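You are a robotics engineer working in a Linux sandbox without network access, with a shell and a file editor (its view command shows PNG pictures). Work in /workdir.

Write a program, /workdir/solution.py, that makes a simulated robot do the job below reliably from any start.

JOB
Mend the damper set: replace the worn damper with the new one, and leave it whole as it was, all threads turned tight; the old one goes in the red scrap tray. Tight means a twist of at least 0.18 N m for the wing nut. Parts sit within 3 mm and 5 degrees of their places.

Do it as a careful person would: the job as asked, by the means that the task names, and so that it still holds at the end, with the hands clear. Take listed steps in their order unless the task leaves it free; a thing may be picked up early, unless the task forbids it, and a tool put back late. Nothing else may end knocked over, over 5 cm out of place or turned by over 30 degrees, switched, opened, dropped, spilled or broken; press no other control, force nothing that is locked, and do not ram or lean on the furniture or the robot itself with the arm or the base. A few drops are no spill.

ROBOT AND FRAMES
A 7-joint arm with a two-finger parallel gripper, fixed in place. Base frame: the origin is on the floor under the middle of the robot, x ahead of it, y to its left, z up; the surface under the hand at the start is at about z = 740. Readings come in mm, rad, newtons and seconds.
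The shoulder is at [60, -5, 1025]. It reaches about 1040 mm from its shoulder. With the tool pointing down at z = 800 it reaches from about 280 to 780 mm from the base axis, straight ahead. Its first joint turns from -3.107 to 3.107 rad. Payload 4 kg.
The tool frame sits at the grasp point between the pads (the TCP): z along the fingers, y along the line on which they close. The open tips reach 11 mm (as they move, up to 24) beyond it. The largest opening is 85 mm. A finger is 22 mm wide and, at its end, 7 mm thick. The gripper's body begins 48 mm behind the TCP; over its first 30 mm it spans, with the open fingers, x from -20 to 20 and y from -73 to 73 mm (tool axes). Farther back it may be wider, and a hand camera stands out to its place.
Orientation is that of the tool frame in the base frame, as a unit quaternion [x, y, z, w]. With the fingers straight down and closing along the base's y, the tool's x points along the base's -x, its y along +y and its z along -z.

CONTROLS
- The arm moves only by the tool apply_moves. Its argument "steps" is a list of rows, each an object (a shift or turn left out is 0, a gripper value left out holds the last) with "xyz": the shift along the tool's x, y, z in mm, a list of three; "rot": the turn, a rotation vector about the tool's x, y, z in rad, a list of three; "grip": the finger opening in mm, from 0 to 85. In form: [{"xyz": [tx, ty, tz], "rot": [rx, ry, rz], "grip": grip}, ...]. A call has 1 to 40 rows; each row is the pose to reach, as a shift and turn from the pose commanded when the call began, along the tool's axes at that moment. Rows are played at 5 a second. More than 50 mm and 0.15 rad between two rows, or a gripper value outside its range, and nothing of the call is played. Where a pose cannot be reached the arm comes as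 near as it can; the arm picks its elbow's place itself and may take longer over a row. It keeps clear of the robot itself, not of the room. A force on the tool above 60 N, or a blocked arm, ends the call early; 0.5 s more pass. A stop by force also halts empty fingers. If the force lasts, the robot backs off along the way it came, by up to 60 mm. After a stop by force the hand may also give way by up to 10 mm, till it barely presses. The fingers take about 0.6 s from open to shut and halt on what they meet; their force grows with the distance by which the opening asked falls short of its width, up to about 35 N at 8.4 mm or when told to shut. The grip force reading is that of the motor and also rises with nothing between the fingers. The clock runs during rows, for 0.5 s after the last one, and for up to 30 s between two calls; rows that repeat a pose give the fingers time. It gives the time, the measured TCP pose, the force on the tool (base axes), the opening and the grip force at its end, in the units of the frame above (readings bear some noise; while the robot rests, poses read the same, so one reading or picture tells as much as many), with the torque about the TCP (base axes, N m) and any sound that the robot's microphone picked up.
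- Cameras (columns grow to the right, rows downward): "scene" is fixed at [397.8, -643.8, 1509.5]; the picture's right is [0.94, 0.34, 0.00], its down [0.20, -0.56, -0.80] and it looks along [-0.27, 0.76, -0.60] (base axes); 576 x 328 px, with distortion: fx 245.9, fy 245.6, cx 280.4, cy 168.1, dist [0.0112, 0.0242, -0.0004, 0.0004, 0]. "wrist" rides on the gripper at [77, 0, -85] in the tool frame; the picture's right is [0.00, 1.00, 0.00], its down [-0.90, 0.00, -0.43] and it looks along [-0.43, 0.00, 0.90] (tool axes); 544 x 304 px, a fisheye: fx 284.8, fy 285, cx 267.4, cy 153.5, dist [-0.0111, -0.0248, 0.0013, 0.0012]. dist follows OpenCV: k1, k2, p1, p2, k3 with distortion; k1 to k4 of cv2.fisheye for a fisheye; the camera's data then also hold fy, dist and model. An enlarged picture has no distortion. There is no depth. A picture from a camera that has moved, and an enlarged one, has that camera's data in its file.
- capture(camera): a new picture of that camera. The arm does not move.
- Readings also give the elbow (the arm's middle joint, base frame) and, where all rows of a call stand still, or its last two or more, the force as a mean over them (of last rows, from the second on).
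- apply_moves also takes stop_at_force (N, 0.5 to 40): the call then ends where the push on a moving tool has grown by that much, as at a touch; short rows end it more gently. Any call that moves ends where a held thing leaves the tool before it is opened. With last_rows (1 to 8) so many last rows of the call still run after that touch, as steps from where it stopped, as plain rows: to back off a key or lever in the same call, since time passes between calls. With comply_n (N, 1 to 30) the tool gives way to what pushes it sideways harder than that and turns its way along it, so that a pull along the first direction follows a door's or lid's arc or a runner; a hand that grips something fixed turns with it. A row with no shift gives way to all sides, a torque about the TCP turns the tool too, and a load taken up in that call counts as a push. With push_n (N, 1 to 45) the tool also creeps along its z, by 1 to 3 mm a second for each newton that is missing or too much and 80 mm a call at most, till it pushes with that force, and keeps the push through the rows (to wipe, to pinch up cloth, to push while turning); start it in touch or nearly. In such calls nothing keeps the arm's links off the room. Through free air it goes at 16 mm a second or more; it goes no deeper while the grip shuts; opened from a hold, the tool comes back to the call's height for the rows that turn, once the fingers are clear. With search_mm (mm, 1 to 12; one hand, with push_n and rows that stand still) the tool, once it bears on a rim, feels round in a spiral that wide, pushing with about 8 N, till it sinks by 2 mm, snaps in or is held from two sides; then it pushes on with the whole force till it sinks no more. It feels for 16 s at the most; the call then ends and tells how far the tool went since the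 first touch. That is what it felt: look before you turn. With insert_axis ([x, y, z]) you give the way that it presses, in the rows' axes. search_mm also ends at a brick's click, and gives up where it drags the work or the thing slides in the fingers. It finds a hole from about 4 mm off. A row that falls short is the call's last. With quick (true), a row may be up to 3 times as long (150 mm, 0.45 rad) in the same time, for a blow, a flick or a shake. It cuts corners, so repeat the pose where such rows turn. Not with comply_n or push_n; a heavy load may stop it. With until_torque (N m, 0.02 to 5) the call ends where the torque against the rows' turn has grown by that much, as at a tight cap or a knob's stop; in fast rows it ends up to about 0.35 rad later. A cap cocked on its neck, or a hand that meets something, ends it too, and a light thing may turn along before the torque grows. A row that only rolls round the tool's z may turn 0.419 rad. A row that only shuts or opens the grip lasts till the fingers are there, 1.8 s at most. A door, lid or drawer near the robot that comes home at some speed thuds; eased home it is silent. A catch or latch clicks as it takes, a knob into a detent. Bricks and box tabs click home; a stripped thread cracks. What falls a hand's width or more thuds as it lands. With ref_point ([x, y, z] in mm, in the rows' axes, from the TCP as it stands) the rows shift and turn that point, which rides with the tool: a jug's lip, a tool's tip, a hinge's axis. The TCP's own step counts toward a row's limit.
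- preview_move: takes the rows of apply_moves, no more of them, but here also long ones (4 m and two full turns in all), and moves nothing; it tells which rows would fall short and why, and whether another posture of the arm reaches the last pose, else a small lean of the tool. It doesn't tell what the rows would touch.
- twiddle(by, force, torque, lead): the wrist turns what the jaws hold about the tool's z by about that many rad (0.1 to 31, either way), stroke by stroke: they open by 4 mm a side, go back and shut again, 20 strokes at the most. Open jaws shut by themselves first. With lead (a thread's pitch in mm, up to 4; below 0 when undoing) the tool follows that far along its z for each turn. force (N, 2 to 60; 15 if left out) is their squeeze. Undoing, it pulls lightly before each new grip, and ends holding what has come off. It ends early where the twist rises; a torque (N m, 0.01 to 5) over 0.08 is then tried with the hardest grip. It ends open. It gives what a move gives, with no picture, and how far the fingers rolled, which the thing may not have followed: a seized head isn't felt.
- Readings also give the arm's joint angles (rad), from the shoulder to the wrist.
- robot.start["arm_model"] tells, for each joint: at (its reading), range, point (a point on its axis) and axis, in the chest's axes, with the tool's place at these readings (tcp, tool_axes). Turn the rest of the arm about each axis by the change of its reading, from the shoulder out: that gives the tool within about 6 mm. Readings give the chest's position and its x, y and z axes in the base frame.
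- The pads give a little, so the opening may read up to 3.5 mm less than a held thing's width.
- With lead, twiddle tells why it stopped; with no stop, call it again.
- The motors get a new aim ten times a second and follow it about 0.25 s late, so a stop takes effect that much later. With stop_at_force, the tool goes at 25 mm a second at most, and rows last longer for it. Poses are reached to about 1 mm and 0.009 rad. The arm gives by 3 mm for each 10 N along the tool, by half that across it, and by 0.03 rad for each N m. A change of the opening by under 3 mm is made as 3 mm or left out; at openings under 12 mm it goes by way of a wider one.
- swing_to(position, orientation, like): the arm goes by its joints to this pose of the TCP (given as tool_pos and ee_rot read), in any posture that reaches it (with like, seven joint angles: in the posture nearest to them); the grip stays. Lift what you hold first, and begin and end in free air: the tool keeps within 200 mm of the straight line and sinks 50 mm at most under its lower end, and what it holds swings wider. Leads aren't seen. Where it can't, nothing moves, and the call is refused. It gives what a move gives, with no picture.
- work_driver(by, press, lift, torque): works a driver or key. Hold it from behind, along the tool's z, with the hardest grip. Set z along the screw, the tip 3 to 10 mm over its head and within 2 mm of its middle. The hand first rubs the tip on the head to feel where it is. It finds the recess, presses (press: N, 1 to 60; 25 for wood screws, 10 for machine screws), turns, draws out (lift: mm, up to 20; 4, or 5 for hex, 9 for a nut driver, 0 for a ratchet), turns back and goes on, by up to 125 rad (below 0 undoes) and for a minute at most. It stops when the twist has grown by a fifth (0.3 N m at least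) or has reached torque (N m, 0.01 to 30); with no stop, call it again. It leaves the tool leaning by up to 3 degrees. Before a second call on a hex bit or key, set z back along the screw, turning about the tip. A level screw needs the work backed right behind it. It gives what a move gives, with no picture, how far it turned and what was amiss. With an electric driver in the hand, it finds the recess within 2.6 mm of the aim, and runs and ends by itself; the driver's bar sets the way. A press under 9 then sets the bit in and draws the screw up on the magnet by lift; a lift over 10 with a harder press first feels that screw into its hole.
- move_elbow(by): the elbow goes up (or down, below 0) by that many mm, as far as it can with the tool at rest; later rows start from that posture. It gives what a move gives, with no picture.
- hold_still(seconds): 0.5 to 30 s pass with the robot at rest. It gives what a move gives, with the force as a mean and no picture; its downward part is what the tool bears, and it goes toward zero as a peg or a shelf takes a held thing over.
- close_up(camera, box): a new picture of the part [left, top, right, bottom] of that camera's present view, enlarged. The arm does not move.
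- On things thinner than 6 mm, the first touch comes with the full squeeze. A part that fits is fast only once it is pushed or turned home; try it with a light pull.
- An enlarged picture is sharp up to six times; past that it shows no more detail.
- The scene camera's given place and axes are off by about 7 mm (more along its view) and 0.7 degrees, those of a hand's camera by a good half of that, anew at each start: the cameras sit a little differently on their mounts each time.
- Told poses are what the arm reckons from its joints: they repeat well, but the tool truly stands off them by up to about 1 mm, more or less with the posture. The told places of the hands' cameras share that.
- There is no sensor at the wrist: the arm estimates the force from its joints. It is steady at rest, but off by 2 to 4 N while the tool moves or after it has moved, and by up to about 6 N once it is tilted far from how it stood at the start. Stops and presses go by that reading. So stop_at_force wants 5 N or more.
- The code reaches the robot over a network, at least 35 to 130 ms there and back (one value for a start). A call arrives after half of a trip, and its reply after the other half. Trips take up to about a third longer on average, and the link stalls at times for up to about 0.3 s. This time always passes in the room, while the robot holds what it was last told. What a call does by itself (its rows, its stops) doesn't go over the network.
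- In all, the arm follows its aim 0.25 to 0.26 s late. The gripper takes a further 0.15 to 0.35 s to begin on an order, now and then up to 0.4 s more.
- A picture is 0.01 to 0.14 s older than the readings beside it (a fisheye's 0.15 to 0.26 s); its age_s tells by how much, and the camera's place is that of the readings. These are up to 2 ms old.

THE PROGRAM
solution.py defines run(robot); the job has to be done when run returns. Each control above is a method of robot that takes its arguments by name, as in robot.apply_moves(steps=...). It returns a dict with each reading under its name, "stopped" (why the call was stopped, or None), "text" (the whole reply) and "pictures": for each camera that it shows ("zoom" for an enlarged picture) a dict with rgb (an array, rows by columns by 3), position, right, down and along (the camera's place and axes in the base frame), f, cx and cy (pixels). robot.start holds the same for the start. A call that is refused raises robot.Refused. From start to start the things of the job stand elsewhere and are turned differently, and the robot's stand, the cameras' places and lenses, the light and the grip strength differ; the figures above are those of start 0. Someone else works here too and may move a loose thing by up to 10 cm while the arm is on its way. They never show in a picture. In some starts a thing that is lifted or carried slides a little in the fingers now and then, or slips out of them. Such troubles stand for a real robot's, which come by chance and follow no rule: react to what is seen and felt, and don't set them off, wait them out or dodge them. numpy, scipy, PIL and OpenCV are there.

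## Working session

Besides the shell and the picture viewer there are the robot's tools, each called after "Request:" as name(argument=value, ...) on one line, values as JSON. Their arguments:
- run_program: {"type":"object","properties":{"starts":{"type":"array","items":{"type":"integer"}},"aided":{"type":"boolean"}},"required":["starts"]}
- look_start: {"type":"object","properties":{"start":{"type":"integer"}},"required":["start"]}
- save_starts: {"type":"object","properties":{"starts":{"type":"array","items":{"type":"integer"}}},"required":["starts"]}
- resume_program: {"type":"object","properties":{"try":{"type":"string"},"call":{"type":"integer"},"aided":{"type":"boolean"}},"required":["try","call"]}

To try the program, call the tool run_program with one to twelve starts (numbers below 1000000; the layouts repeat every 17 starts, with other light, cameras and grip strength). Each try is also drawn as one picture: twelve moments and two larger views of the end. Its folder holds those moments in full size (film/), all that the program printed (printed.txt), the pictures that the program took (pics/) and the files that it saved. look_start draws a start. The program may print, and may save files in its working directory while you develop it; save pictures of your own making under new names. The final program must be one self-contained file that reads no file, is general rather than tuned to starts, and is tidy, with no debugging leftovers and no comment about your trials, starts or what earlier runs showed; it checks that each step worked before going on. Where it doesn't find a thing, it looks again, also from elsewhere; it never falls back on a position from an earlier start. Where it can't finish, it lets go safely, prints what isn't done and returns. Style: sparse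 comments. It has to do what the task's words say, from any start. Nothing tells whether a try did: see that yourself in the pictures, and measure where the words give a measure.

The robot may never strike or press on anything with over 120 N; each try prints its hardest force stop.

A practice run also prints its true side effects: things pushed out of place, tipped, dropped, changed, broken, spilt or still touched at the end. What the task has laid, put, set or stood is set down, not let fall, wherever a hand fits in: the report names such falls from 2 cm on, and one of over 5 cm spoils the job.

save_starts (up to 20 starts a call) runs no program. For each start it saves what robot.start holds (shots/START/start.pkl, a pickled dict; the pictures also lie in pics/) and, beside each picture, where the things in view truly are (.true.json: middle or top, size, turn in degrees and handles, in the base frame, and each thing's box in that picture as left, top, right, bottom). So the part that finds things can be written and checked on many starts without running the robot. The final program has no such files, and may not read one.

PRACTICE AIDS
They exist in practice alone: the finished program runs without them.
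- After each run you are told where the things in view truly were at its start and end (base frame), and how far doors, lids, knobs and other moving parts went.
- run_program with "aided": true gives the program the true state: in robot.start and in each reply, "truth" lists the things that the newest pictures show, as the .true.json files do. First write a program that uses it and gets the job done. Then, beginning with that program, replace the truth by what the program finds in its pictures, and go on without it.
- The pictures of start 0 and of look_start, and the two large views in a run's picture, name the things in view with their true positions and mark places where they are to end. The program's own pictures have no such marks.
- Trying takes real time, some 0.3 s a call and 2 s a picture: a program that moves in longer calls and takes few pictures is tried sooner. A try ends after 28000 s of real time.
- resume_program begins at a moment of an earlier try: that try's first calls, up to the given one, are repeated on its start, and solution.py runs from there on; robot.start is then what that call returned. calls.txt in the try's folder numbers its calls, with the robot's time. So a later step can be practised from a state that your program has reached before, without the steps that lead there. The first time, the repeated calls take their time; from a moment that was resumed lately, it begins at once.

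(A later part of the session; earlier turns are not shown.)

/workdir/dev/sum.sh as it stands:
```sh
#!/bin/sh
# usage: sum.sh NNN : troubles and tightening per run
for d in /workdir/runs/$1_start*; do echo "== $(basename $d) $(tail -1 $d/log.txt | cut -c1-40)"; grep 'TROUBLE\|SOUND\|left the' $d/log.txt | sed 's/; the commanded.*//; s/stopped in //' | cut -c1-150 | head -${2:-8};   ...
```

Request:
run_program(starts=[48,49,50,51,52,53,54,55,56,57,58,59], aided=true)

```text
start 48: the program ran to its end; ended at 1882 s after 1213 calls; force stops 0; side effects: none; picture: runs/053_start48/film.png
truly, at the start (base frame, mm): damper middle [644.0, -247.0, 802.0], turned -135.0 degrees; damper middle [624.0, -267.0, 802.0], turned -135.0 degrees; damper middle [603.0, -288.0, 802.0], turned -135.0 degrees; new damper middle [435.0, -417.0, 751.0], turned -125.0 degrees; damper middle [562.0, -329.0, 802.0], turned -135.0 degrees; damper middle [542.0, -349.0, 802.0], turned -135.0 degrees; damper rail middle [594.0, -297.0, 848.0], turned -135.0 degrees; wing nut middle [670.0, -221.0, 865.0], turned -135.0 degrees; wing nut middle [518.0, -373.0, 865.0], turned -135.0 degrees; worn damper middle [583.0, -308.0, 802.0], turned -135.0 degrees; red scrap tray top [697.0, -44.0, 744.0], turned 61.0 degrees
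truly, at the end (base frame, mm): damper middle [644.0, -247.0, 802.0], turned -135.0 degrees; damper middle [624.0, -267.0, 802.0], turned -135.0 degrees; damper middle [603.0, -288.0, 802.0], turned -135.0 degrees; new damper middle [583.0, -308.0, 802.0], turned -135.0 degrees; damper middle [562.0, -329.0, 802.0], turned -135.0 degrees; damper middle [542.0, -349.0, 802.0], turned -135.0 degrees; damper rail middle [594.0, -297.0, 848.0], turned -135.0 degrees; wing nut middle [489.0, -149.0, 749.0], turned 90.0 degrees; wing nut middle [383.0, -298.0, 749.0], turned 33.0 degrees; worn damper middle [705.0, -42.0, 755.0], turned 49.0 degrees; red scrap tray top [697.0, -44.0, 744.0], turned 61.0 degrees; damper stand middle [380.0, -429.0, 766.0], turned -123.0 degrees; leaflet middle [760.0, -565.0, 873.0], turned -132.0 degrees; key slip middle [382.0, -523.0, 757.0], turned -45.0 degrees; bass key block middle [322.0, -544.0, 784.0], turned -135.0 degrees; scrap tray middle [697.0, -44.0, 752.0], turned -119.0 degrees
Stopped, since the rail does not sit in its place. Not done: putting back the rail, tightening the first wing nut, tightening the second wing nut.

start 49: the program ran to its end; ended at 1401 s after 864 calls; force stops 0; side effects: none; picture: runs/053_start49/film.png
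truly, at the start (base frame, mm): damper middle [630.0, 382.0, 802.0], turned -90.0 degrees; damper middle [630.0, 353.0, 802.0], turned -90.0 degrees; damper middle [630.0, 324.0, 802.0], turned -90.0 degrees; new damper middle [635.0, 62.0, 764.0], turned -65.0 degrees; damper middle [630.0, 266.0, 802.0], turned -90.0 degrees; damper middle [630.0, 237.0, 802.0], turned -90.0 degrees; damper rail middle [630.0, 310.0, 848.0], turned -90.0 degrees; wing nut middle [630.0, 418.0, 865.0], turned -90.0 degrees; wing nut middle [630.0, 202.0, 865.0], turned -90.0 degrees; worn damper middle [630.0, 295.0, 802.0], turned -90.0 degrees; red scrap tray top [609.0, 570.0, 744.0], turned 69.0 degrees; damper stand middle [537.0, 112.0, 766.0], turned -58.0 degrees
truly, at the end (base frame, mm): damper middle [630.0, 382.0, 802.0], turned -90.0 degrees; damper middle [630.0, 353.0, 802.0], turned -90.0 degrees; damper middle [630.0, 324.0, 802.0], turned -90.0 degrees; new damper middle [630.0, 295.0, 802.0], turned -90.0 degrees; damper middle [630.0, 266.0, 802.0], turned -90.0 degrees; damper middle [630.0, 237.0, 802.0], turned -90.0 degrees; damper rail middle [630.0, 310.0, 848.0], turned -90.0 degrees; wing nut middle [630.0, 418.0, 865.0], turned -102.0 degrees; wing nut middle [630.0, 202.0, 865.0], turned 62.0 degrees; worn damper middle [610.0, 570.0, 755.0], turned -1.0 degrees; red scrap tray top [610.0, 570.0, 744.0], turned 69.0 degrees; scrap tray middle [610.0, 570.0, 752.0], turned -111.0 degrees; leaflet middle [929.0, 405.0, 873.0], turned -85.0 degrees; damper stand middle [537.0, 112.0, 766.0], turned -58.0 degrees
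The damper set is mended.

start 50: the program ran to its end; ended at 1420 s after 915 calls; force stops 0; side effects: none; picture: runs/053_start50/film.png
truly, at the start (base frame, mm): damper middle [580.0, 382.0, 802.0], turned -90.0 degrees; damper middle [580.0, 353.0, 802.0], turned -90.0 degrees; damper middle [580.0, 324.0, 802.0], turned -90.0 degrees; new damper middle [465.0, 163.0, 750.0], turned -116.0 degrees; damper middle [580.0, 266.0, 802.0], turned -90.0 degrees; damper middle [580.0, 237.0, 802.0], turned -90.0 degrees; damper rail middle [580.0, 310.0, 848.0], turned -90.0 degrees; wing nut middle [580.0, 418.0, 865.0], turned -90.0 degrees; wing nut middle [580.0, 202.0, 865.0], turned -90.0 degrees; worn damper middle [580.0, 295.0, 802.0], turned -90.0 degrees; red scrap tray top [550.0, 545.0, 744.0], turned 101.0 degrees; bass key block middle [562.0, -57.0, 784.0], turned -90.0 degrees; key slip middle [590.0, 1.0, 757.0], turned 0.0 degrees; damper stand middle [578.0, 70.0, 766.0], turned -78.0 degrees; natural key middle [640.0, -161.0, 755.0], turned -90.0 degrees; sharp key middle [666.0, -118.0, 759.0], turned -90.0 degrees
truly, at the end (base frame, mm): damper middle [580.0, 382.0, 802.0], turned -90.0 degrees; damper middle [580.0, 353.0, 802.0], turned -90.0 degrees; damper middle [580.0, 324.0, 802.0], turned -90.0 degrees; new damper middle [580.0, 294.0, 802.0], turned -90.0 degrees; damper middle [580.0, 266.0, 802.0], turned -90.0 degrees; damper middle [580.0, 237.0, 802.0], turned -90.0 degrees; damper rail middle [580.0, 310.0, 848.0], turned -90.0 degrees; wing nut middle [580.0, 418.0, 865.0], turned -112.0 degrees; wing nut middle [580.0, 202.0, 865.0], turned -128.0 degrees; worn damper middle [551.0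, 539.0, 755.0], turned -23.0 degrees; red scrap tray top [553.0, 544.0, 744.0], turned 101.0 degrees; scrap tray middle [553.0, 544.0, 752.0], turned -79.0 degrees; leaflet middle [826.0, 305.0, 873.0], turned -86.0 degrees; damper stand middle [578.0, 70.0, 766.0], turned -78.0 degrees
The damper set is mended.

start 51: the program ran to its end; ended at 1663 s after 996 calls; force stops 0; side effects: none; picture: runs/053_start51/film.png
truly, at the start (base frame, mm): damper middle [580.0, 282.0, 802.0], turned -90.0 degrees; damper middle [580.0, 253.0, 802.0], turned -90.0 degrees; damper middle [580.0, 224.0, 802.0], turned -90.0 degrees; new damper middle [650.0, 60.0, 750.0], turned 94.0 degrees; damper middle [580.0, 166.0, 802.0], turned -90.0 degrees; damper middle [580.0, 137.0, 802.0], turned -90.0 degrees; damper rail middle [580.0, 210.0, 848.0], turned -90.0 degrees; wing nut middle [580.0, 318.0, 865.0], turned -90.0 degrees; wing nut middle [580.0, 102.0, 865.0], turned -90.0 degrees; worn damper middle [580.0, 195.0, 802.0], turned -90.0 degrees; red scrap tray top [577.0, 477.0, 744.0], turned 97.0 degrees
truly, at the end (base frame, mm): damper middle [580.0, 282.0, 802.0], turned -90.0 degrees; damper middle [580.0, 253.0, 802.0], turned -90.0 degrees; damper middle [580.0, 224.0, 802.0], turned -90.0 degrees; new damper middle [580.0, 195.0, 802.0], turned -90.0 degrees; damper middle [580.0, 166.0, 802.0], turned -90.0 degrees; damper middle [580.0, 137.0, 802.0], turned -90.0 degrees; damper rail middle [580.0, 210.0, 848.0], turned -90.0 degrees; wing nut middle [580.0, 318.0, 865.0], turned -127.0 degrees; wing nut middle [580.0, 102.0, 865.0], turned 25.0 degrees; worn damper middle [577.0, 481.0, 768.0], turned 175.0 degrees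; red scrap tray top [577.0, 478.0, 744.0], turned 98.0 degrees; scrap tray middle [577.0, 478.0, 752.0], turned -82.0 degrees; leaflet middle [909.0, 173.0, 873.0], turned -88.0 degrees; damper stand middle [624.0, -24.0, 766.0], turned -103.0 degrees
The damper set is mended.

start 52: the program ran to its end; ended at 1400 s after 791 calls; force stops 0; side effects: none; picture: runs/053_start52/film.png
truly, at the start (base frame, mm): damper middle [331.0, -580.0, 802.0], turned 180.0 degrees; damper middle [302.0, -580.0, 802.0], turned 180.0 degrees; damper middle [273.0, -580.0, 802.0], turned 180.0 degrees; new damper middle [81.0, -598.0, 751.0], turned -81.0 degrees; damper middle [215.0, -580.0, 802.0], turned 180.0 degrees; damper middle [186.0, -580.0, 802.0], turned 180.0 degrees; damper rail middle [260.0, -580.0, 848.0], turned -180.0 degrees; wing nut middle [368.0, -580.0, 865.0], turned -180.0 degrees; wing nut middle [152.0, -580.0, 865.0], turned -180.0 degrees; worn damper middle [244.0, -580.0, 802.0], turned 180.0 degrees; red scrap tray top [500.0, -514.0, 744.0], turned 23.0 degrees
truly, at the end (base frame, mm): damper middle [331.0, -580.0, 802.0], turned 180.0 degrees; damper middle [302.0, -580.0, 802.0], turned 180.0 degrees; damper middle [273.0, -580.0, 802.0], turned 180.0 degrees; new damper middle [81.0, -598.0, 751.0], turned -81.0 degrees; damper middle [215.0, -580.0, 802.0], turned 180.0 degrees; damper middle [186.0, -580.0, 802.0], turned 180.0 degrees; damper rail middle [260.0, -580.0, 848.0], turned -180.0 degrees; wing nut middle [368.0, -580.0, 865.0], turned -180.0 degrees; wing nut middle [152.0, -580.0, 865.0], turned -180.0 degrees; worn damper middle [244.0, -580.0, 802.0], turned 180.0 degrees; red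 scrap tray top [500.0, -514.0, 744.0], turned 23.0 degrees; scrap tray middle [500.0, -514.0, 752.0], turned -157.0 degrees
Stopped, since the new damper is nowhere to be seen. Not done: laying the new damper ready, taking off the first wing nut, taking off the second wing nut, taking off the rail, putting the worn damper in the tray, putting in the new damper, putting back the rail, tightening the first wing nut, tightening the second wing nut.

start 53: the program ran to its end; ended at 1343 s after 825 calls; force stops 0; side effects: none; picture: runs/053_start53/film.png
truly, at the start (base frame, mm): damper middle [680.0, 232.0, 802.0], turned -90.0 degrees; damper middle [680.0, 203.0, 802.0], turned -90.0 degrees; damper middle [680.0, 174.0, 802.0], turned -90.0 degrees; new damper middle [700.0, -39.0, 751.0], turned -100.0 degrees; damper middle [680.0, 116.0, 802.0], turned -90.0 degrees; damper middle [680.0, 87.0, 802.0], turned -90.0 degrees; damper rail middle [680.0, 160.0, 848.0], turned -90.0 degrees; wing nut middle [680.0, 268.0, 865.0], turned -90.0 degrees; wing nut middle [680.0, 52.0, 865.0], turned -90.0 degrees; worn damper middle [680.0, 145.0, 802.0], turned -90.0 degrees; red scrap tray top [621.0, 398.0, 744.0], turned 83.0 degrees
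truly, at the end (base frame, mm): damper middle [680.0, 232.0, 802.0], turned -90.0 degrees; damper middle [680.0, 203.0, 802.0], turned -90.0 degrees; damper middle [680.0, 174.0, 802.0], turned -90.0 degrees; new damper middle [680.0, 145.0, 802.0], turned -90.0 degrees; damper middle [680.0, 116.0, 802.0], turned -90.0 degrees; damper middle [680.0, 87.0, 802.0], turned -90.0 degrees; damper rail middle [681.0, 160.0, 848.0], turned -90.0 degrees; wing nut middle [680.0, 268.0, 865.0], turned -116.0 degrees; wing nut middle [680.0, 52.0, 865.0], turned 44.0 degrees; worn damper middle [626.0, 393.0, 755.0], turned -39.0 degrees; red scrap tray top [622.0, 397.0, 744.0], turned 83.0 degrees; scrap tray middle [622.0, 397.0, 752.0], turned -97.0 degrees; leaflet middle [967.0, 211.0, 873.0], turned -90.0 degrees; damper stand middle [745.0, -69.0, 766.0], turned -86.0 degrees
The damper set is mended.

start 54: the program ran to its end; ended at 1571 s after 961 calls; force stops 0; side effects: dm worn was dropped, not set down; worn damper was let fall 15 cm into its place; picture: runs/053_start54/film.png
truly, at the start (base frame, mm): damper middle [680.0, 232.0, 802.0], turned -90.0 degrees; damper middle [680.0, 203.0, 802.0], turned -90.0 degrees; damper middle [680.0, 174.0, 802.0], turned -90.0 degrees; new damper middle [565.0, -73.0, 751.0], turned -44.0 degrees; damper middle [680.0, 116.0, 802.0], turned -90.0 degrees; damper middle [680.0, 87.0, 802.0], turned -90.0 degrees; damper rail middle [680.0, 160.0, 848.0], turned -90.0 degrees; wing nut middle [680.0, 268.0, 865.0], turned -90.0 degrees; wing nut middle [680.0, 52.0, 865.0], turned -90.0 degrees; worn damper middle [680.0, 145.0, 802.0], turned -90.0 degrees; red scrap tray top [662.0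, 395.0, 744.0], turned 85.0 degrees; bass key block middle [662.0, -207.0, 784.0], turned -90.0 degrees; key slip middle [690.0, -149.0, 757.0], turned 0.0 degrees; damper stand middle [702.0, -45.0, 766.0], turned -116.0 degrees
truly, at the end (base frame, mm): damper middle [680.0, 232.0, 802.0], turned -90.0 degrees; damper middle [680.0, 203.0, 802.0], turned -90.0 degrees; damper middle [680.0, 174.0, 802.0], turned -90.0 degrees; new damper middle [680.0, 145.0, 802.0], turned -90.0 degrees; damper middle [680.0, 116.0, 802.0], turned -90.0 degrees; damper middle [680.0, 87.0, 802.0], turned -90.0 degrees; damper rail middle [680.0, 160.0, 848.0], turned -90.0 degrees; wing nut middle [680.0, 268.0, 865.0], turned -117.0 degrees; wing nut middle [680.0, 52.0, 865.0], turned 5.0 degrees; worn damper middle [693.0, 412.0, 768.0], turned -93.0 degrees; red scrap tray top [662.0, 395.0, 744.0], turned 85.0 degrees; scrap tray middle [662.0, 395.0, 752.0], turned -95.0 degrees; leaflet middle [928.0, 232.0, 873.0], turned -97.0 degrees; damper stand middle [702.0, -45.0, 766.0], turned -116.0 degrees
The damper set is mended.

start 55: the program ran to its end; ended at 1641 s after 1009 calls; force stops 0; side effects: none; picture: runs/053_start55/film.png
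truly, at the start (base frame, mm): damper middle [181.0, -630.0, 802.0], turned 180.0 degrees; damper middle [152.0, -630.0, 802.0], turned 180.0 degrees; damper middle [123.0, -630.0, 802.0], turned 180.0 degrees; new damper middle [-68.0, -717.0, 750.0], turned -49.0 degrees; damper middle [65.0, -630.0, 802.0], turned 180.0 degrees; damper middle [36.0, -630.0, 802.0], turned 180.0 degrees; damper rail middle [110.0, -630.0, 848.0], turned -180.0 degrees; wing nut middle [218.0, -630.0, 865.0], turned -180.0 degrees; wing nut middle [2.0, -630.0, 865.0], turned -180.0 degrees; worn damper middle [94.0, -630.0, 802.0], turned 180.0 degrees; red scrap tray top [358.0, -651.0, 744.0], turned -26.0 degrees
truly, at the end (base frame, mm): damper middle [181.0, -630.0, 802.0], turned 180.0 degrees; damper middle [152.0, -630.0, 802.0], turned 180.0 degrees; damper middle [123.0, -630.0, 802.0], turned 180.0 degrees; new damper middle [94.0, -630.0, 802.0], turned 180.0 degrees; damper middle [65.0, -630.0, 802.0], turned 180.0 degrees; damper middle [36.0, -630.0, 802.0], turned 180.0 degrees; damper rail middle [110.0, -630.0, 848.0], turned 180.0 degrees; wing nut middle [218.0, -630.0, 865.0], turned -76.0 degrees; wing nut middle [2.0, -630.0, 865.0], turned -50.0 degrees; worn damper middle [351.0, -654.0, 755.0], turned -130.0 degrees; red scrap tray top [358.0, -652.0, 744.0], turned -26.0 degrees; scrap tray middle [358.0, -652.0, 752.0], turned 154.0 degrees; leaflet middle [51.0, -924.0, 873.0], turned -173.0 degrees; damper stand middle [-132.0, -542.0, 766.0], turned 157.0 degrees
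The damper set is mended.

start 56: the program ran to its end; ended at 2109 s after 1312 calls; force stops 0; side effects: none; picture: runs/053_start56/film.png
truly, at the start (base frame, mm): damper middle [630.0, 181.0, 802.0], turned -90.0 degrees; damper middle [630.0, 152.0, 802.0], turned -90.0 degrees; damper middle [630.0, 123.0, 802.0], turned -90.0 degrees; new damper middle [605.0, -85.0, 764.0], turned 16.0 degrees; damper middle [630.0, 65.0, 802.0], turned -90.0 degrees; damper middle [630.0, 36.0, 802.0], turned -90.0 degrees; damper rail middle [630.0, 110.0, 848.0], turned -90.0 degrees; wing nut middle [630.0, 218.0, 865.0], turned -90.0 degrees; wing nut middle [630.0, 2.0, 865.0], turned -90.0 degrees; worn damper middle [630.0, 94.0, 802.0], turned -90.0 degrees; red scrap tray top [525.0, 335.0, 744.0], turned 104.0 degrees; scrap tray middle [525.0, 335.0, 752.0], turned -76.0 degrees
truly, at the end (base frame, mm): damper middle [630.0, 181.0, 802.0], turned -90.0 degrees; damper middle [630.0, 152.0, 802.0], turned -90.0 degrees; damper middle [630.0, 123.0, 802.0], turned -90.0 degrees; new damper middle [630.0, 94.0, 802.0], turned -90.0 degrees; damper middle [630.0, 65.0, 802.0], turned -90.0 degrees; damper middle [630.0, 36.0, 802.0], turned -90.0 degrees; damper rail middle [630.0, 110.0, 848.0], turned -90.0 degrees; wing nut middle [630.0, 218.0, 865.0], turned 61.0 degrees; wing nut middle [630.0, 2.0, 865.0], turned 6.0 degrees; worn damper middle [531.0, 332.0, 755.0], turned -62.0 degrees; red scrap tray top [525.0, 334.0, 744.0], turned 104.0 degrees; scrap tray middle [525.0, 334.0, 752.0], turned -76.0 degrees; leaflet middle [932.0, 118.0, 873.0], turned -92.0 degrees; damper stand middle [664.0, -117.0, 766.0],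 turned -57.0 degrees
The damper set is mended.

start 57: the program ran to its end; ended at 1358 s after 821 calls; force stops 0; side effects: none; picture: runs/053_start57/film.png
truly, at the start (base frame, mm): damper middle [381.0, -580.0, 802.0], turned -180.0 degrees; damper middle [352.0, -580.0, 802.0], turned -180.0 degrees; damper middle [323.0, -580.0, 802.0], turned -180.0 degrees; new damper middle [77.0, -585.0, 751.0], turned -65.0 degrees; damper middle [265.0, -580.0, 802.0], turned -180.0 degrees; damper middle [236.0, -580.0, 802.0], turned -180.0 degrees; damper rail middle [310.0, -580.0, 848.0], turned -180.0 degrees; wing nut middle [418.0, -580.0, 865.0], turned -180.0 degrees; wing nut middle [202.0, -580.0, 865.0], turned -180.0 degrees; worn damper middle [294.0, -580.0, 802.0], turned -180.0 degrees; red scrap tray top [581.0, -560.0, 744.0], turned 28.0 degrees
truly, at the end (base frame, mm): damper middle [381.0, -580.0, 802.0], turned -180.0 degrees; damper middle [352.0, -580.0, 802.0], turned -180.0 degrees; damper middle [323.0, -580.0, 802.0], turned -180.0 degrees; new damper middle [294.0, -580.0, 802.0], turned -180.0 degrees; damper middle [265.0, -580.0, 802.0], turned -180.0 degrees; damper middle [236.0, -580.0, 802.0], turned -180.0 degrees; damper rail middle [310.0, -580.0, 848.0], turned -180.0 degrees; wing nut middle [418.0, -580.0, 865.0], turned 162.0 degrees; wing nut middle [202.0, -580.0, 865.0], turned -33.0 degrees; worn damper middle [580.0, -561.0, 755.0], turned -93.0 degrees; red scrap tray top [581.0, -562.0, 744.0], turned 28.0 degrees; scrap tray middle [581.0, -562.0, 752.0], turned -152.0 degrees; leaflet middle [446.0, -897.0, 873.0], turned -172.0 degrees; damper stand middle [67.0, -667.0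, 766.0], turned 156.0 degrees
The damper set is mended.

start 58: the program ran to its end; ended at 1400 s after 877 calls; force stops 0; side effects: none; picture: runs/053_start58/film.png
truly, at the start (base frame, mm): damper middle [630.0, 381.0, 802.0], turned -90.0 degrees; damper middle [630.0, 352.0, 802.0], turned -90.0 degrees; damper middle [630.0, 323.0, 802.0], turned -90.0 degrees; new damper middle [531.0, 163.0, 751.0], turned 16.0 degrees; damper middle [630.0, 265.0, 802.0], turned -90.0 degrees; damper middle [630.0, 236.0, 802.0], turned -90.0 degrees; damper rail middle [630.0, 310.0, 848.0], turned -90.0 degrees; wing nut middle [630.0, 418.0, 865.0], turned -90.0 degrees; wing nut middle [630.0, 202.0, 865.0], turned -90.0 degrees; worn damper middle [630.0, 294.0, 802.0], turned -90.0 degrees; red scrap tray top [518.0, 552.0, 744.0], turned 70.0 degrees
truly, at the end (base frame, mm): damper middle [630.0, 381.0, 802.0], turned -90.0 degrees; damper middle [630.0, 352.0, 802.0], turned -90.0 degrees; damper middle [630.0, 323.0, 802.0], turned -90.0 degrees; new damper middle [630.0, 294.0, 802.0], turned -90.0 degrees; damper middle [630.0, 265.0, 802.0], turned -90.0 degrees; damper middle [630.0, 236.0, 802.0], turned -90.0 degrees; damper rail middle [630.0, 310.0, 848.0], turned -90.0 degrees; wing nut middle [630.0, 418.0, 865.0], turned -112.0 degrees; wing nut middle [630.0, 202.0, 865.0], turned 57.0 degrees; worn damper middle [519.0, 549.0, 755.0], turned -18.0 degrees; red scrap tray top [519.0, 551.0, 744.0], turned 70.0 degrees; scrap tray middle [519.0, 551.0, 752.0], turned -110.0 degrees; leaflet middle [890.0, 370.0, 873.0], turned -99.0 degrees; damper stand middle [631.0, 62.0, 766.0], turned -105.0 degrees
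The damper set is mended.

start 59: the program ran to its end; ended at 1586 s after 975 calls; force stops 0; side effects: none; picture: runs/053_start59/film.png
truly, at the start (base frame, mm): damper middle [680.0, 232.0, 802.0], turned -90.0 degrees; damper middle [680.0, 203.0, 802.0], turned -90.0 degrees; damper middle [680.0, 174.0, 802.0], turned -90.0 degrees; new damper middle [737.0, -10.0, 751.0], turned 74.0 degrees; damper middle [680.0, 116.0, 802.0], turned -90.0 degrees; damper middle [680.0, 87.0, 802.0], turned -90.0 degrees; damper rail middle [680.0, 160.0, 848.0], turned -90.0 degrees; wing nut middle [680.0, 268.0, 865.0], turned -90.0 degrees; wing nut middle [680.0, 52.0, 865.0], turned -90.0 degrees; worn damper middle [680.0, 145.0, 802.0], turned -90.0 degrees; red scrap tray top [718.0, 430.0, 744.0], turned 87.0 degrees; damper stand middle [639.0, -59.0, 766.0], turned -127.0 degrees; bass key block middle [662.0, -207.0, 784.0], turned -90.0 degrees; key slip middle [690.0, -149.0, 757.0], turned 0.0 degrees
truly, at the end (base frame, mm): damper middle [680.0, 232.0, 802.0], turned -90.0 degrees; damper middle [680.0, 203.0, 802.0], turned -90.0 degrees; damper middle [680.0, 174.0, 802.0], turned -90.0 degrees; new damper middle [680.0, 145.0, 802.0], turned -90.0 degrees; damper middle [680.0, 116.0, 802.0], turned -90.0 degrees; damper middle [680.0, 87.0, 802.0], turned -90.0 degrees; damper rail middle [680.0, 161.0, 848.0], turned -90.0 degrees; wing nut middle [680.0, 268.0, 865.0], turned -107.0 degrees; wing nut middle [680.0, 52.0, 865.0], turned 10.0 degrees; worn damper middle [718.0, 428.0, 755.0], turned -13.0 degrees; red scrap tray top [719.0, 430.0, 744.0], turned 87.0 degrees; scrap tray middle [719.0, 430.0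, 752.0], turned -93.0 degrees; leaflet middle [962.0, 113.0, 873.0], turned -92.0 degrees; damper stand middle [639.0, -59.0, 766.0], turned -127.0 degrees
The damper set is mended.
```

```bash
cd /workdir; dev/sum.sh 053 10 2>&1 | cut -c1-170
```

```text
== 053_start48 [1212 1881s] STEP <lambda> []
[643 1008s] TROUBLE rail_back<attempt<run<run the rail does not sit in its place
[643 1008s] TROUBLE attempt<run<run the rail does not sit in its place
[738 1151s] TROUBLE rail_back<attempt<run<run the rail does not sit in its place
[738 1151s] TROUBLE attempt<run<run the rail does not sit in its place
[835 1300s] TROUBLE rail_back<attempt<run<run the rail does not sit in its place
[835 1300s] TROUBLE attempt<run<run the rail does not sit in its place
[931 1444s] TROUBLE rail_back<attempt<run<run the rail does not sit in its place
[931 1444s] TROUBLE attempt<run<run the rail does not sit in its place
[1026 1593s] TROUBLE rail_back<attempt<run<run the rail does not sit in its place
[1026 1593s] TROUBLE attempt<run<run the rail does not sit in its place
damper [583.0, -308.0, 802.0] -135.0 0
== 053_start49 [863 1399s] STEP <lambda> []
[552 877s] TROUBLE reach_for<take<fetch<rail_back the rail is not where it was
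[552 877s] TROUBLE attempt<run<run the rail is not where it was
] -0.1 0.61] -0.05 damper [630.0, 295.0, 802.0] -90.0 0
== 053_start50 [914 1418s] STEP <lambda> []
[602 915s] TROUBLE reach_for<take<fetch<rail_back the rail is not where it was
[602 915s] TROUBLE attempt<run<run the rail is not where it was
0.86] 0.08 0.74] 0.11 damper [580.0, 294.0, 802.0] -90.0 1
== 053_start51 [995 1661s] STEP <lambda> []
[482 799s] STOP play<line<go row 8: the held thing left the tool
[482 799s] TROUBLE check_hold<play<line<go a part slipped out of the fingers
[482 799s] TROUBLE attempt<run<run a part slipped out of the fingers
[841 1391s] STOP play<line<go row 6: the held thing left the tool
[841 1391s] TROUBLE check_hold<play<line<go a part slipped out of the fingers
[841 1391s] TROUBLE attempt<run<run a part slipped out of the fingers
0.29] 0.07 0.72] 0.13 0.48] 0.14 0.59] -0.12 damper [580.0, 195.0, 802.0] -90.0 1
== 053_start52 [790 1369s] STEP <lambda> []
[163 236s] TROUBLE find<lay_ready<ready_damper<attempt the new damper is nowhere to be seen
[163 236s] TROUBLE attempt<run<run the new damper is nowhere to be seen
[276 453s] TROUBLE find<lay_ready<ready_damper<attempt the new damper is nowhere to be seen
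[276 453s] TROUBLE attempt<run<run the new damper is nowhere to be seen
[379 625s] TROUBLE find<lay_ready<ready_damper<attempt the new damper is nowhere to be seen
[379 625s] TROUBLE attempt<run<run the new damper is nowhere to be seen
[489 811s] TROUBLE find<lay_ready<ready_damper<attempt the new damper is nowhere to be seen
[489 811s] TROUBLE attempt<run<run the new damper is nowhere to be seen
[607 1059s] TROUBLE find<lay_ready<ready_damper<attempt the new damper is nowhere to be seen
[607 1059s] TROUBLE attempt<run<run the new damper is nowhere to be seen
== 053_start53 [824 1341s] STEP <lambda> []
0.64] 0.08 0.53] 0.06 damper [680.0, 145.0, 802.0] -90.0 1
== 053_start54 [960 1569s] STEP <lambda> []
[494 775s] STOP play<go<lay row 13: the held thing left the tool
[494 775s] TROUBLE check_hold<play<go<lay a part slipped out of the fingers
[494 775s] TROUBLE attempt<run<run a part slipped out of the fingers
0.06] -0.29 0.57] -0.19 0.39] -0.28 damper [680.0, 145.0, 802.0] -90.0 1
== 053_start55 [1008 1640s] STEP <lambda> []
[87 134s] TROUBLE check_hold<rest<snap<look_in_hand a part slipped out of the fingers
[87 134s] TROUBLE attempt<run<run a part slipped out of the fingers
[164 276s] STOP play<line<lower row 4: the held thing left the tool
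[164 276s] TROUBLE check_hold<play<line<lower a part slipped out of the fingers
[164 276s] TROUBLE attempt<run<run a part slipped out of the fingers
[627 1026s] STOP play<line<go row 7: the held thing left the tool
[627 1026s] TROUBLE check_hold<play<line<go a part slipped out of the fingers
[627 1026s] TROUBLE attempt<run<run a part slipped out of the fingers
0.41] -0.12 0.03] -0.17 0.07] 0.01 0.21] -0.12 0.79] 0.04 damper [94.0, -630.0, 802.0] 180.0 1
== 053_start56 [1311 2107s] STEP <lambda> []
[192 311s] TROUBLE find<lay_ready<ready_damper<attempt the new damper is nowhere to be seen
[192 311s] TROUBLE attempt<run<run the new damper is nowhere to be seen
[718 1147s] STOP play<line<go row 6: the held thing left the tool
[718 1147s] TROUBLE check_hold<play<line<go a part slipped out of the fingers
[718 1147s] TROUBLE attempt<run<run a part slipped out of the fingers
[791 1274s] STOP play<line<go row 6: the held thing left the tool
[791 1274s] TROUBLE check_hold<play<line<go a part slipped out of the fingers
[791 1274s] TROUBLE attempt<run<run a part slipped out of the fingers
0.49] 0.19 0.65] -0.15 0.65] -0.05 damper [630.0, 94.0, 802.0] -90.0 0
== 053_start57 [820 1356s] STEP <lambda> []
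0.59] -0.04 ] -0.02 damper [294.0, -580.0, 802.0] -180.0 1
== 053_start58 [876 1398s] STEP <lambda> []
[556 871s] TROUBLE reach_for<take<fetch<rail_back the rail is not where it was
[556 871s] TROUBLE attempt<run<run the rail is not where it was
0.55] -0.01 0.78] 0.04 damper [630.0, 294.0, 802.0] -90.0 0
== 053_start59 [974 1584s] STEP <lambda> []
[631 1009s] TROUBLE rail_back<attempt<run<run the rail does not sit in its place
[631 1009s] TROUBLE attempt<run<run the rail does not sit in its place
0.62] 0.19 ] 0.31 ] 0.15 1.27] 0.32 ] 0.15 0.48] 0.02 damper [680.0, 145.0, 802.0] -90.0 1
```

```bash
cd /workdir; grep -n 'STEP worn_out' runs/053_start54/log.txt; awk '/STEP worn_out/,/STEP new_in/' runs/053_start54/log.txt | cut -c1-230
```

```text
186:[461 726s] STEP worn_out []
[461 726s] STEP worn_out []
[467 736s]   scan search<find_tray<worn_out 58 [(0.93, array([660., 395.])), (0.3, array([728., 383.])), (0.29, array([592., 407.]))]
[471 738s]   scan find_tray<worn_out<attempt 59 [(0.94, array([661., 396.]))]
[477 750s]   fit best:see_in_slot<worn_out<attempt DAMPER [60, 61] 0.73 [679.9 149.2 826. ] up[ 0.   -0.01  1.  ] hd0
[477 750s]   colour gold 0.0
[477 750s]   colour gold 0.0
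[477 750s]   TRUE slot new damper [480.0, 230.0, 751.0] -61.0 90
[477 750s]   TRUE slot worn damper [680.0, 145.0, 802.0] -90.0 0
[483 757s]   fit reach_for<take<draw_out DAMPER [62] 0.51 [679.5 148.6 825.8] up[0. 0. 1.] hd-0 d [-0.3 -0.5 -0.2] [ 0.7 -0.1 -0.4]
[485 760s] lower reach_for<take<draw_out left 0.0 p [680.1 141.  839.5] err [0.65 0.61 0.35] [-0.05 -0.23  0.15] F [ 0.9 -0.5 -2.5] T [ 0.47  0.28 -0.2 ] g 66.4 q [ 0.04  0.98  0.2   1.14 -0.82  1.22 -1.12] 
[488 763s] shut p [679.  140.  840.3] err [-0.45 -0.39  1.15] [-0.2  -0.12  0.36] F [ 1.3 -0.1 -1.1] T [ 0.32  0.53 -0.21] g 54.0 q [ 0.04  0.98  0.2   1.14 -0.81  1.22 -1.13] 
[489 764s] hold take<draw_out<worn_out worn damper 54.0 tool z [ 0.    0.56 -0.83]
[492 769s]   fit look_in_hand<lay<worn_out DAMPER [63] 0.51 [ 0.9  0.  17. ] up[ 0.    0.54 -0.84] hd-90 d [0.  0.5 0.2] [-0.2 -0.7 -0.3]
[492 769s]   fit best:look_in_hand<lay<worn_out DAMPER [63] 0.86 [ 1.3  0.1 20.3] up[ 0.01  0.62 -0.79] hd-90
[492 769s] way worn damper [649.2 402.7 752.2] up[ 0.   -0.94  0.35] hd50 tool z [ 0.4  -0.33 -0.85]
[494 775s] STOP play<go<lay stopped in row 13: the held thing left the tool; the commanded pose is now the measured one
[494 775s] TROUBLE check_hold<play<go<lay a part slipped out of the fingers
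[494 775s] TROUBLE attempt<run<run a part slipped out of the fingers
[495 776s] let go worn damper [659.8 358.5 943.9] up[ 0.   -0.85  0.52] hd42
[500 782s]   scan search<find_tray<worn_out 64 [(0.93, array([660., 395.])), (0.29, array([732., 387.])), (0.29, array([592., 407.]))]
[503 784s]   scan find_tray<worn_out<attempt 65 [(0.93, array([661., 396.]))]
[509 795s]   fit best:see_in_slot<worn_out<attempt DAMPER [66, 67] 0.5 [678.9 149.5 844.7] up[-0.   -0.03  1.  ] hd0
[509 795s]   colour gold 0.46
[509 795s]   colour gold 0.75
[509 795s]   TRUE slot new damper [480.0, 230.0, 751.0] -61.0 90
[509 795s]   TRUE slot worn damper [757.0, 437.0, 755.0] 175.0 85
[537 836s]   scan search<find_tray<locate 76 [(0.93, array([660., 395.])), (0.3, array([732., 387.])), (0.29, array([592., 407.]))]
[540 838s]   scan find_tray<locate<find 77 [(0.93, array([661., 396.]))]
[540 838s]   likely [755. 416. 759.] 0.64 [757.5 425.5 749.6] up[-0.01  0.9   0.44] hd-48
[552 866s]   fit best:any_fit<locate<find DAMPER [78, 79, 80] 0.52 [754.7 414.2 761.7] up[ 0.58 -0.81  0.07] hd165
[552 866s]   fit best:any_fit<locate<find DAMPER [78, 79, 80] 0.72 [754.8 414.1 761.6] up[-0.58  0.81  0.08] hd-15
[552 866s]   fit best:any_fit<locate<find DAMPER [78, 79, 80] 0.72 [754.8 414.1 761.6] up[-0.58  0.81  0.08] hd-15
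[552 866s] LOCATED worn damper [754.8 414.1 761.6] up[-0.58  0.81  0.08] hd-15
[552 866s] found worn damper [754.8 414.1 761.6] up[-0.58  0.81  0.08] hd-15
[552 866s]   TRUE  worn damper [757.0, 437.0, 755.0] 175.0 85
[559 900s]   fit reach_for<take<pick_up DAMPER [81] 0.93 [755.1 413.8 761.5] up[-0.57  0.81  0.08] hd-15 d [ 0.4 -0.3 -0. ] [-0.1 -0.2 -0.1]
[561 903s] lower reach_for<take<pick_up left 0.0 p [758.  407.7 776.1] err [-0.    0.45  0.27] [ 0.17 -0.1  -0.08] F [ 1.9 -1.4 -2.1] T [0.53 0.17 0.01] g 65.7 q [ 0.13  1.49 -0.32  0.52 -0.79  1.09  1.25] 
[564 906s] shut p [758.3 407.5 775.4] err [ 0.3   0.25 -0.43] [-0.51  0.23  0.02] F [ 2.5 -1.8 -2.6] T [0.76 0.16 0.01] g 55.6 q [ 0.14  1.49 -0.31  0.51 -0.79  1.09  1.23] 
[565 907s] hold take<pick_up<worn_out worn damper 55.6 tool z [ 0.02  0.85 -0.53]
[568 909s]   fit look_in_hand<lay<worn_out DAMPER [82] 0.59 [-8.5  0.4 12.8] up[ 0.11 -0.47 -0.87] hd95 d [ 0.4 -1.1  0.2] [-1.5  0.1 -1.1]
[568 909s]   fit best:look_in_hand<lay<worn_out DAMPER [82] 0.94 [-8.8  0.3 13.1] up[ 0.15 -0.45 -0.88] hd97
[568 909s] way worn damper [660.9 397.3 800.1] up[-0.15  0.45  0.88] hd167 tool z [ 0.  0. -1.]
[572 922s] go lay<worn_out<attempt p [660.2 389.4 839.6] err [-0.01  0.91  0.36] [0.01 0.16 0.22] F [ 2.5 -1.7 -1.1] T [ 0.14  0.5  -0.46] g 55.6 q [ 0.68  1.29  0.79  0.33 -0.75  1.62 -2.12] 
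[574 923s]   fit look_in_hand<lay<worn_out DAMPER [83] 0.95 [-8.9  0.3 13.1] up[ 0.15 -0.45 -0.88] hd97 d [-0.1  0.1  0. ] [-0. -0. -0.]
[576 929s] STOP play<line<lower stopped in row 21: the force on the tool changed by as much as was asked; the commanded pose now lies on the row's line, as far along as the tool got
[578 931s] lower lay<worn_out<attempt left 7.8 p [659.6 388.9 815.1] err [-1.1 -0.5  0.1] [-0.08  0.09  0.  ] F [ 2.4  1.1 -2. ] T [-0.22  0.49 -0.3 ] g 55.6 q [ 0.7   1.3   0.78  0.4  -0.75  1.56 -2.1 ] 
[580 933s] let go worn damper [660.3 397.9 802. ] up[-0.15  0.46  0.88] hd167
[589 946s]   scan search<find_tray<worn_out 84 [(0.85, array([660., 395.])), (0.32, array([592., 407.])), (0.26, array([728., 379.]))]
[592 948s]   scan find_tray<worn_out<attempt 85 [(0.85, array([661., 396.]))]
[592 948s]   colour red 0.96
[622 987s]   scan search<find_tray<locate 94 [(0.85, array([660., 395.])), (0.32, array([592., 407.])), (0.26, array([728., 379.]))]
[625 989s]   scan find_tray<locate<find 95 [(0.85, array([661., 396.]))]
[625 989s]   likely [695. 424. 763.] 0.65 [693.1 441.1 746.9] up[-0.03  0.95  0.31] hd-171
[636 1015s]   fit best:any_fit<locate<find DAMPER [96, 97, 98] 0.34 [693.1 437.2 757.8] up[ 0.05  1.   -0.07] hd178
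[636 1015s]   fit best:any_fit<locate<find DAMPER [96, 97, 98] 0.68 [693.3 432.6 757.5] up[-0.    0.74 -0.67] hd177
[636 1015s]   fit best:any_fit<locate<find DAMPER [96, 97, 98] 0.7 [693.3 432.5 757.6] up[-0.    0.74 -0.67] hd177
[636 1015s] LOCATED worn damper [693.3 432.5 757.6] up[-0.    0.74 -0.67] hd177
[636 1015s] found worn damper [693.3 432.5 757.6] up[-0.    0.74 -0.67] hd177
[636 1015s]   TRUE  worn damper [693.0, 412.0, 768.0] -93.0 132
[636 1015s] SAVED worn_out
[636 1015s] STEP new_in []
```

```bash
cd /workdir; sed -n 120,202p src/c_vision.py; cat src/e_find.py
```

```text
    for other, other_pose in others:
        back = inverse(other_pose)
        hidden |= other.hides(put(back, shot.eye), put(back, put(pose, local)), 0.5)
    return which[~hidden], local[~hidden], max((~hidden).sum(), 0.4 * in_the_open)


def match_edges(shot, shape, pose, reach, others=()):
    """Finds each visible edge sample in the picture, within about `reach` mm of where it should be."""
    which, local, tried = visible_edges(shot, shape, pose, others)
    points = put(pose, local)
    uv = shot.project(points)
    along = unit(shot.project(points + 0.1 * shape.tangents[which] @ pose[1].T) - uv)
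    across = along[:, ::-1] * [1, -1]
    scale = shot.focal[0] / norm(points - shot.eye)
    sigma = np.maximum(reach * scale / 2, 0.9)
    span = int(2.5 * sigma.max(initial=1)) + 3
    steps = np.arange(-span, span + 1)
    line = uv[:, None] + steps[:, None] * across[:, None]
    smear = np.clip(0.25 * scale, 0.7, 2.0)[:, None, None] * along[:, None]
    profile = np.mean([lookup(shot.tone, line + k * smear) for k in range(-2, 3)], 0)
    slope = norm(np.gradient(profile, axis=1))
    middle = slope[:, 1:-1]
    peak = (middle >= slope[:, :-2]) & (middle > slope[:, 2:]) & (middle > 2.5)
    merit = peak * np.minimum(middle, 20) * np.exp(-0.5 * (steps[1:-1] / sigma[:, None]) ** 2)
    best, rows = merit.argmax(1), np.arange(len(uv))
    a, b, c = (slope[rows, best + k] for k in range(3))
    shift = steps[best + 1] + 0.5 * (a - c) / np.minimum(a - 2 * b + c, -1e-6)
    found = (merit[rows, best] > 0) & (abs(shift) < 2.5 * sigma)
    return dict(which=which[found], local=local[found], uv=(uv + shift[:, None] * across)[found],
                across=across[found], weight=np.minimum(b / 10, 1)[found], sigma=sigma[found],
                scale=scale[found], shift=shift[found], tried=tried)


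def agreement(matches):
    """The share of edge samples that have an edge right where they should."""
    close = sum((abs(m["shift"]) < np.maximum(0.25 * m["scale"], 0.8)).sum() for m in matches)
    return close / max(sum(m["tried"] for m in matches), 20)


def fit(shots, shape, pose, spread, reaches, others=(), calibrate=False, play=0.25):
    """Aligns a shape with the edges in the shots and returns its pose and their agreement.

    spread is how far the pose may be off (3 shifts, 3 turns); play is the arm's error from shot to shot.
    """
    mount = shots[0].mount
    wobble = np.tile(vec(1, 1, 1, 0.002, 0.002, 0.002) * (play if len(shots) > 1 else 1e-4), len(shots))
    prior = np.r_[spread, MOUNT_SPREAD if calibrate else np.full(7, 1e-6), wobble]
    x = np.zeros(len(prior))
    x[6:13] = mount
    aim = np.zeros(len(prior))
    aim[6:13] = 0 if calibrate else mount
    tools = [shot.tool for shot in shots]

    def residual(i, m, y):
        tool = tools[i] and nudge(tools[i], y[13 + 6 * i:])
        uv = shots[i].project(put(nudge(pose, y), m["local"]), y[6:13], tool)
        return ((uv - m["uv"]) * m["across"]).sum(1)

    def match(reach):
        for i, shot in enumerate(shots):
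            shot.tool = tools[i] and nudge(tools[i], x[13 + 6 * i:])
        return [match_edges(shot, shape, nudge(pose, x), reach, others) for shot in shots]

    for reach in reaches:
        matches = match(reach)
        for _ in range(3):
            H, g = np.diag(prior ** -2.0), (x - aim) / prior ** 2
            for i, m in enumerate(matches):
                free = np.r_[0:13 if calibrate else 6, 13 + 6 * i:19 + 6 * i]
                r = residual(i, m, x)
                J = np.array([residual(i, m, x + 1e-5 * (np.arange(len(x)) == k)) - r for k in free]).T / 1e-5
                w = m["weight"] / (1 + (r / (0.6 * m["sigma"])) ** 2) / (1.5 * m["sigma"]) ** 2
                H[np.ix_(free, free)] += J.T @ (w[:, None] * J)
                g[free] += J.T @ (w * r)
            x -= np.linalg.solve(H, g)
        if calibrate:
            mount[:] = x[6:13]
    score = agreement(match(0.3))
    for shot, tool in zip(shots, tools):
        shot.tool = tool
    return nudge(pose, x), score


# ---------------------------------------------------------------- finding things

def within(x, y, x0=-1.0, y0=-1.0):
    return lambda u, v: (u < x) & (v < y) & (u > x0) & (v > y0)


def border(x, y, width):
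    return lambda u, v: (u < x + width) & (v < y + width) & ((u > x) | (v > y))


# How a thing looks from above: its height, its size, the cell for the search, and (colour, weight, region).
SET_LOOK = 60, 180, 6, [("gold", 0.4, within(102, 104, 77)), ("gold", -0.4, within(25, 100)), ("other", 0.3, within(90, 115)),
                        ("green", 0.3, border(112, 140, 24)), ("gold", -0.5, border(125, 150, 24)),
                        ("red", -0.5, within(90, 115))]
TRAY_LOOK = 18, 115, 4, [("red", 1, within(62, 72)), ("red", -1, border(67, 77, 10))]
FELT_LOOK = 15, 38, 1.5, [("white", 1, within(25, 4, 9)), ("white", -0.7, within(5.5, 4)), ("white", -1, border(29, 11, 6)),
                          ("other", -0.3, border(29, 24, 6))]


def scan(shot, look, centre, half, count=1):
    """The places round a centre that best show a look, as (score, pose); half a turn is not told apart."""
    height, size, cell, pattern = look
    span, near = np.arange(-half - size, half + size, cell), np.arange(-int(size / cell), int(size / cell) + 1) * cell
    points = lattice(centre[0] + span, centre[1] + span, [TABLE + height]).reshape(len(span), -1, 3)
    uv, seen = shot.project(points), shot.sees(points)
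    layers = {name: np.float32(lookup(shot.paint[name], uv) * seen) for name, _, _ in pattern}
    yaws = np.linspace(0, PI, int(1.5 * size / cell), endpoint=False)
    best, turned = np.full(seen.shape, -1.0), np.zeros(seen.shape)
    for yaw in yaws:
        u, v = abs(lattice(near, near) @ turn(yaw * EZ)[:2, :2]).T.reshape(2, len(near), -1)
        kernels = dict.fromkeys(layers, 0)
        for name, weight, region in pattern:
            kernels[name] += weight * region(u, v) / region(u, v).sum()
        score = sum(cv2.filter2D(layers[name], -1, kernels[name], borderType=cv2.BORDER_CONSTANT) for name in layers)
        turned[score > best] = yaw
        best = np.maximum(best, score)
    best[norm(points[..., :2] - centre[:2]) > half] = -1
    places = []
    for _ in range(count):
        i = np.unravel_index(best.argmax(), best.shape)
        places.append((best[i], level(*points[i][:2], turned[i], height)))
        best[norm(points - points[i]) < 0.6 * size] = -1
    return places


def resting(shape, R, place):
    """The pose in which a shape, turned by R, lies with its middle over a place."""
    corners = shape.corners @ R.T
    low, high = corners.min(0), corners.max(0)
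    return place - vec(*(low + high)[:2] / 2, low[2]), R


def lying(pitch, roll=0.0, yaw=0.0):
    """A damper's axes: at pitch 0 the wire lies under the head, at PI it lies on top."""
    return turn(yaw * EZ) @ turn((PI / 2 + pitch) * EX) @ turn(roll * EZ)


def on_ray(shot, point, z):
    return point + (shot.eye - point) * (z - point[2]) / (shot.eye[2] - point[2])


def damper_guesses(shot, felts):
    for flip in (0, PI):
        for pitch, roll in ((0, 0), (0, 0.38), (0, -0.38), (0.73, 0), (PI / 2, 0), (PI, 0)):
            R = turn(flip * EZ) @ felts[1] @ lying(pitch, roll)
            middle = put(resting(DAMPER, R, TABLE * EZ), -10.5 * EZ)
            yield on_ray(shot, felts[0], middle[2] + 3) - 3 * EZ + 10.5 * R[:, 2], R


def best_fit(shots, shape, guesses, spread, reach, others=()):
    """Fits each guess roughly, the best few finely, and returns the best pose with its agreement."""
    rough = [fit(shots, shape, guess, spread, (reach, 0.6 * reach, 0.35 * reach), others) for guess in guesses]
    rough.sort(key=lambda result: -result[1])
    fine = [fit(shots, shape, pose, spread, (0.4 * reach, 1.2, 0.8, 0.5), others) for pose, _ in rough[:3]]
    return max(fine, key=lambda result: result[1])


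def place_camera(shots, shape, pose, spread):
    """Fits the shape in each shot alone, then finds the camera's mount and the pose that agree with all."""
    guesses = [pose] + [(pose[0] + shift, pose[1]) for shift in lattice([-8, 8], [-8, 8], [0])]
    found = [best_fit([shot], shape, guesses, (8, 8, 8, 0.015, 0.015, 0.02), 10) for shot in shots]
    corners, prior = lattice([-100, 100], [-110, 110], [10, 100]), np.r_[spread, MOUNT_SPREAD]
    seen = [(shot, shot.project(put(alone, corners)), ramp(score, 0.3, 0.5)) for shot, (alone, score) in zip(shots, found)]

    def residual(x):
        points, mount = put(nudge(pose, x * prior), corners), (x * prior)[6:]
        return np.concatenate([x] + [weight * (shot.project(points, mount) - uv).ravel() for shot, uv, weight in seen])

    x = least_squares(residual, np.zeros(len(prior)), loss="soft_l1").x * prior
    shots[0].mount[:] = x[6:]
    return nudge(pose, x)


def square(centre, half):
    return centre + lattice([-half, half], [-half, half], [0])


def bare(shots, points, shaded=False):
    """Which points lie over bare table. Dark green may be a glossy wall, so there the space above must be empty too."""
    columns = (points * [1, 1, 0])[:, None] + np.outer(TABLE + np.arange(0, 91, 7), EZ)
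    free = np.zeros(len(points), bool)
    for shot in shots:
        uv = shot.project(columns)
        green = (lookup(shot.green, uv) > 0.8) & shot.inside(uv)
        free |= green[:, 0] & ((lookup(shot.lit, uv[:, 0]) > 0.8) | green.all(1) | shaded)
    return free


def covered(shot, things):
    """The pixels on and round the (shape, pose) things."""
    mask = np.zeros(shot.rgb.shape[:2], np.uint8)
    for shape, pose in things:
        uv = shot.project(put(pose, shape.points))
        if shot.inside(uv).any():
            cv2.fillConvexPoly(mask, cv2.convexHull(np.int32(uv[shot.inside(uv, -30)] + 0.5)), 1)
    return cv2.dilate(mask, None, iterations=2) > 0


def changes(old, new, gone, present):
    """How surely each pixel shows something new, by two pictures from one place; NaN where there is no telling."""
    points = put(new.camera(), lattice([-150, 0, 150], [-100, 0, 100], [330]))
    shift = cv2.estimateAffine2D(old.project(points), new.project(points))[0]
    was = cv2.warpAffine(old.logs, shift, new.logs.shape[1::-1], borderMode=cv2.BORDER_REPLICATE)
    now = new.logs - np.median(new.logs - was, (0, 1))
    step = now - np.clip(now, (cv2.erode(was, None) + was) / 2, (cv2.dilate(was, None) + was) / 2)
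    sure = ramp(norm(cv2.medianBlur(step, 3) * [1, 0.8, 0.22]), 0.035, 0.1)
    sure[covered(new, [thing for thing in gone if on_table(*thing)])] = 1
    sure[covered(new, [thing for thing in gone if not on_table(*thing)] + present)] = np.nan
    return np.float32(np.where(new.paint["green"] > 0.9, 0, sure))


def on_table(shape, pose):
    return put(pose, shape.corners)[:, 2].min() < TABLE + 3.2 and put(pose, shape.middle)[2] < TABLE + 25


def presence(views, blocker, points):
    """How surely something new stands at each point, by the (shot, changes) views that have it in sight."""
    votes = np.array([np.where(shot.inside(uv := shot.project(points)), lookup(image, uv), np.nan) for shot, image in views])
    likely, back = np.nansum(votes, 0) > 0.8, inverse(blocker[1])
    for row, (shot, _) in zip(votes, views):
        hidden = ~shot.sees(points[likely]) | blocker[0].hides(put(back, shot.eye), put(back, points[likely]))
        row[likely] = np.where(hidden, np.nan, row[likely])
    return np.nansum(votes, 0) / (np.isfinite(votes).sum(0) + 0.6) * likely


def lumps(shape, sense, bench, last, count=5):
    """Places on the bench where most is new within the shape's size; those near its last place are favoured."""
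    axes = np.arange(-400, 190, 4.0), np.arange(-480, 480, 4.0), np.arange(3, 140, 4.0)
    cells = put(bench, lattice(*axes))
    volume = np.concatenate([sense(part) for part in np.array_split(cells, 6)]).reshape([len(axis) for axis in axes])
    mass = ndimage.gaussian_filter(ramp(volume, 0.45, 0.85), shape.body.std(0).max() / 6, mode="constant").ravel()
    mass *= 0.5 ** (norm((cells - last)[:, :2]) / 150)
    for _ in range(count):
        yield (middle := cells[mass.argmax()])
        mass[norm((cells - middle)[:, :2]) < 0.6 * shape.radius + 12] = 0


def likely_poses(shape, sense, centre, count=60):
    """Poses near a centre in which the shape fills what is new and little else, the best first, and the best merit."""
    rng = np.random.default_rng(0)
    cell, half = 1.2 + shape.radius / 50, 1.4 * shape.radius + 22
    axes = [np.arange(c - half, c + half, cell) for c in centre[:2]] + [np.arange(TABLE, TABLE + 170, cell)]
    cells = lattice(*axes)
    volume = sense(cells)
    grid = np.pad(volume.reshape([len(axis) for axis in axes]), 1)
    probes = np.vstack([shape.body[:80], rng.choice(shape.points, 40), shape.scatter(3.5, 7)[:90]]) - shape.middle

    def merit(p, turned):
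        points = p[:, None] + probes @ turned.inv().as_matrix()
        values = grid[tuple(np.int32(np.clip((points - cells[0]) / cell + 1.5, 0, np.array(grid.shape) - 1)).T)]
        return values[:120].mean(0) - 0.6 * values[120:].mean(0) - ramp(norm((p - centre)[:, :2]), 0.4 * half, half)

    odds = volume ** 6 * np.exp(-(norm((cells - centre)[:, :2]) / shape.radius) ** 2) + 1e-12
    p, turned = cells[rng.choice(len(cells), 1500, p=odds / odds.sum())], Rotation.random(1500, random_state=1)
    best = merit(p, turned)
    for size in np.geomspace(1, 0.1, 140):
        steps = size * rng.normal(size=(2, len(p), 3)) * rng.random((2, len(p), 1)) ** 2
        q, tried = p + 0.5 * shape.radius * steps[0], Rotation.from_rotvec(0.8 * steps[1]) * turned
        better = (score := merit(q, tried)) > best
        p[better], turned[better], best[better] = q[better], tried[better], score[better]
    kept = []
    for i in np.argsort(-best):
        if len(kept) < count and all(norm(p[i] - p[k]) > 5 or (turned[i].inv() * turned[k]).magnitude() > 0.4 for k in kept):
            kept.append(i)
    return [(p[i] - turned[i].apply(shape.middle), turned[i].as_matrix()) for i in kept], best.max()


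def any_fit(shots, shape, guesses, others):
    """Fits a shape that may lie any way up, and tries the poses that look much like the best one."""
    spread = np.r_[4, 4, 4, np.full(3, 6 / shape.radius)]
    long, across = np.eye(3)[np.argsort(-shape.body.std(0))[:2]]
    best = best_fit(shots, shape, guesses, spread, 5, others)
    for _ in range(3):
        twins = [swivel(swivel(best[0], shape.middle, roll * long), shape.middle, flip * across)
                 for roll, flip in lattice(np.arange(12) * PI / 6, [0, PI])]
        twins += [chain(best[0], (shift * long, np.eye(3))) for shift in np.linspace(-0.3, 0.3, 13) * shape.radius]
        last, best = best, max(best, best_fit(shots, shape, twins, spread, 5, others), key=lambda result: result[1])
        if best[1] < last[1] + 0.03:
            break
    return best
```

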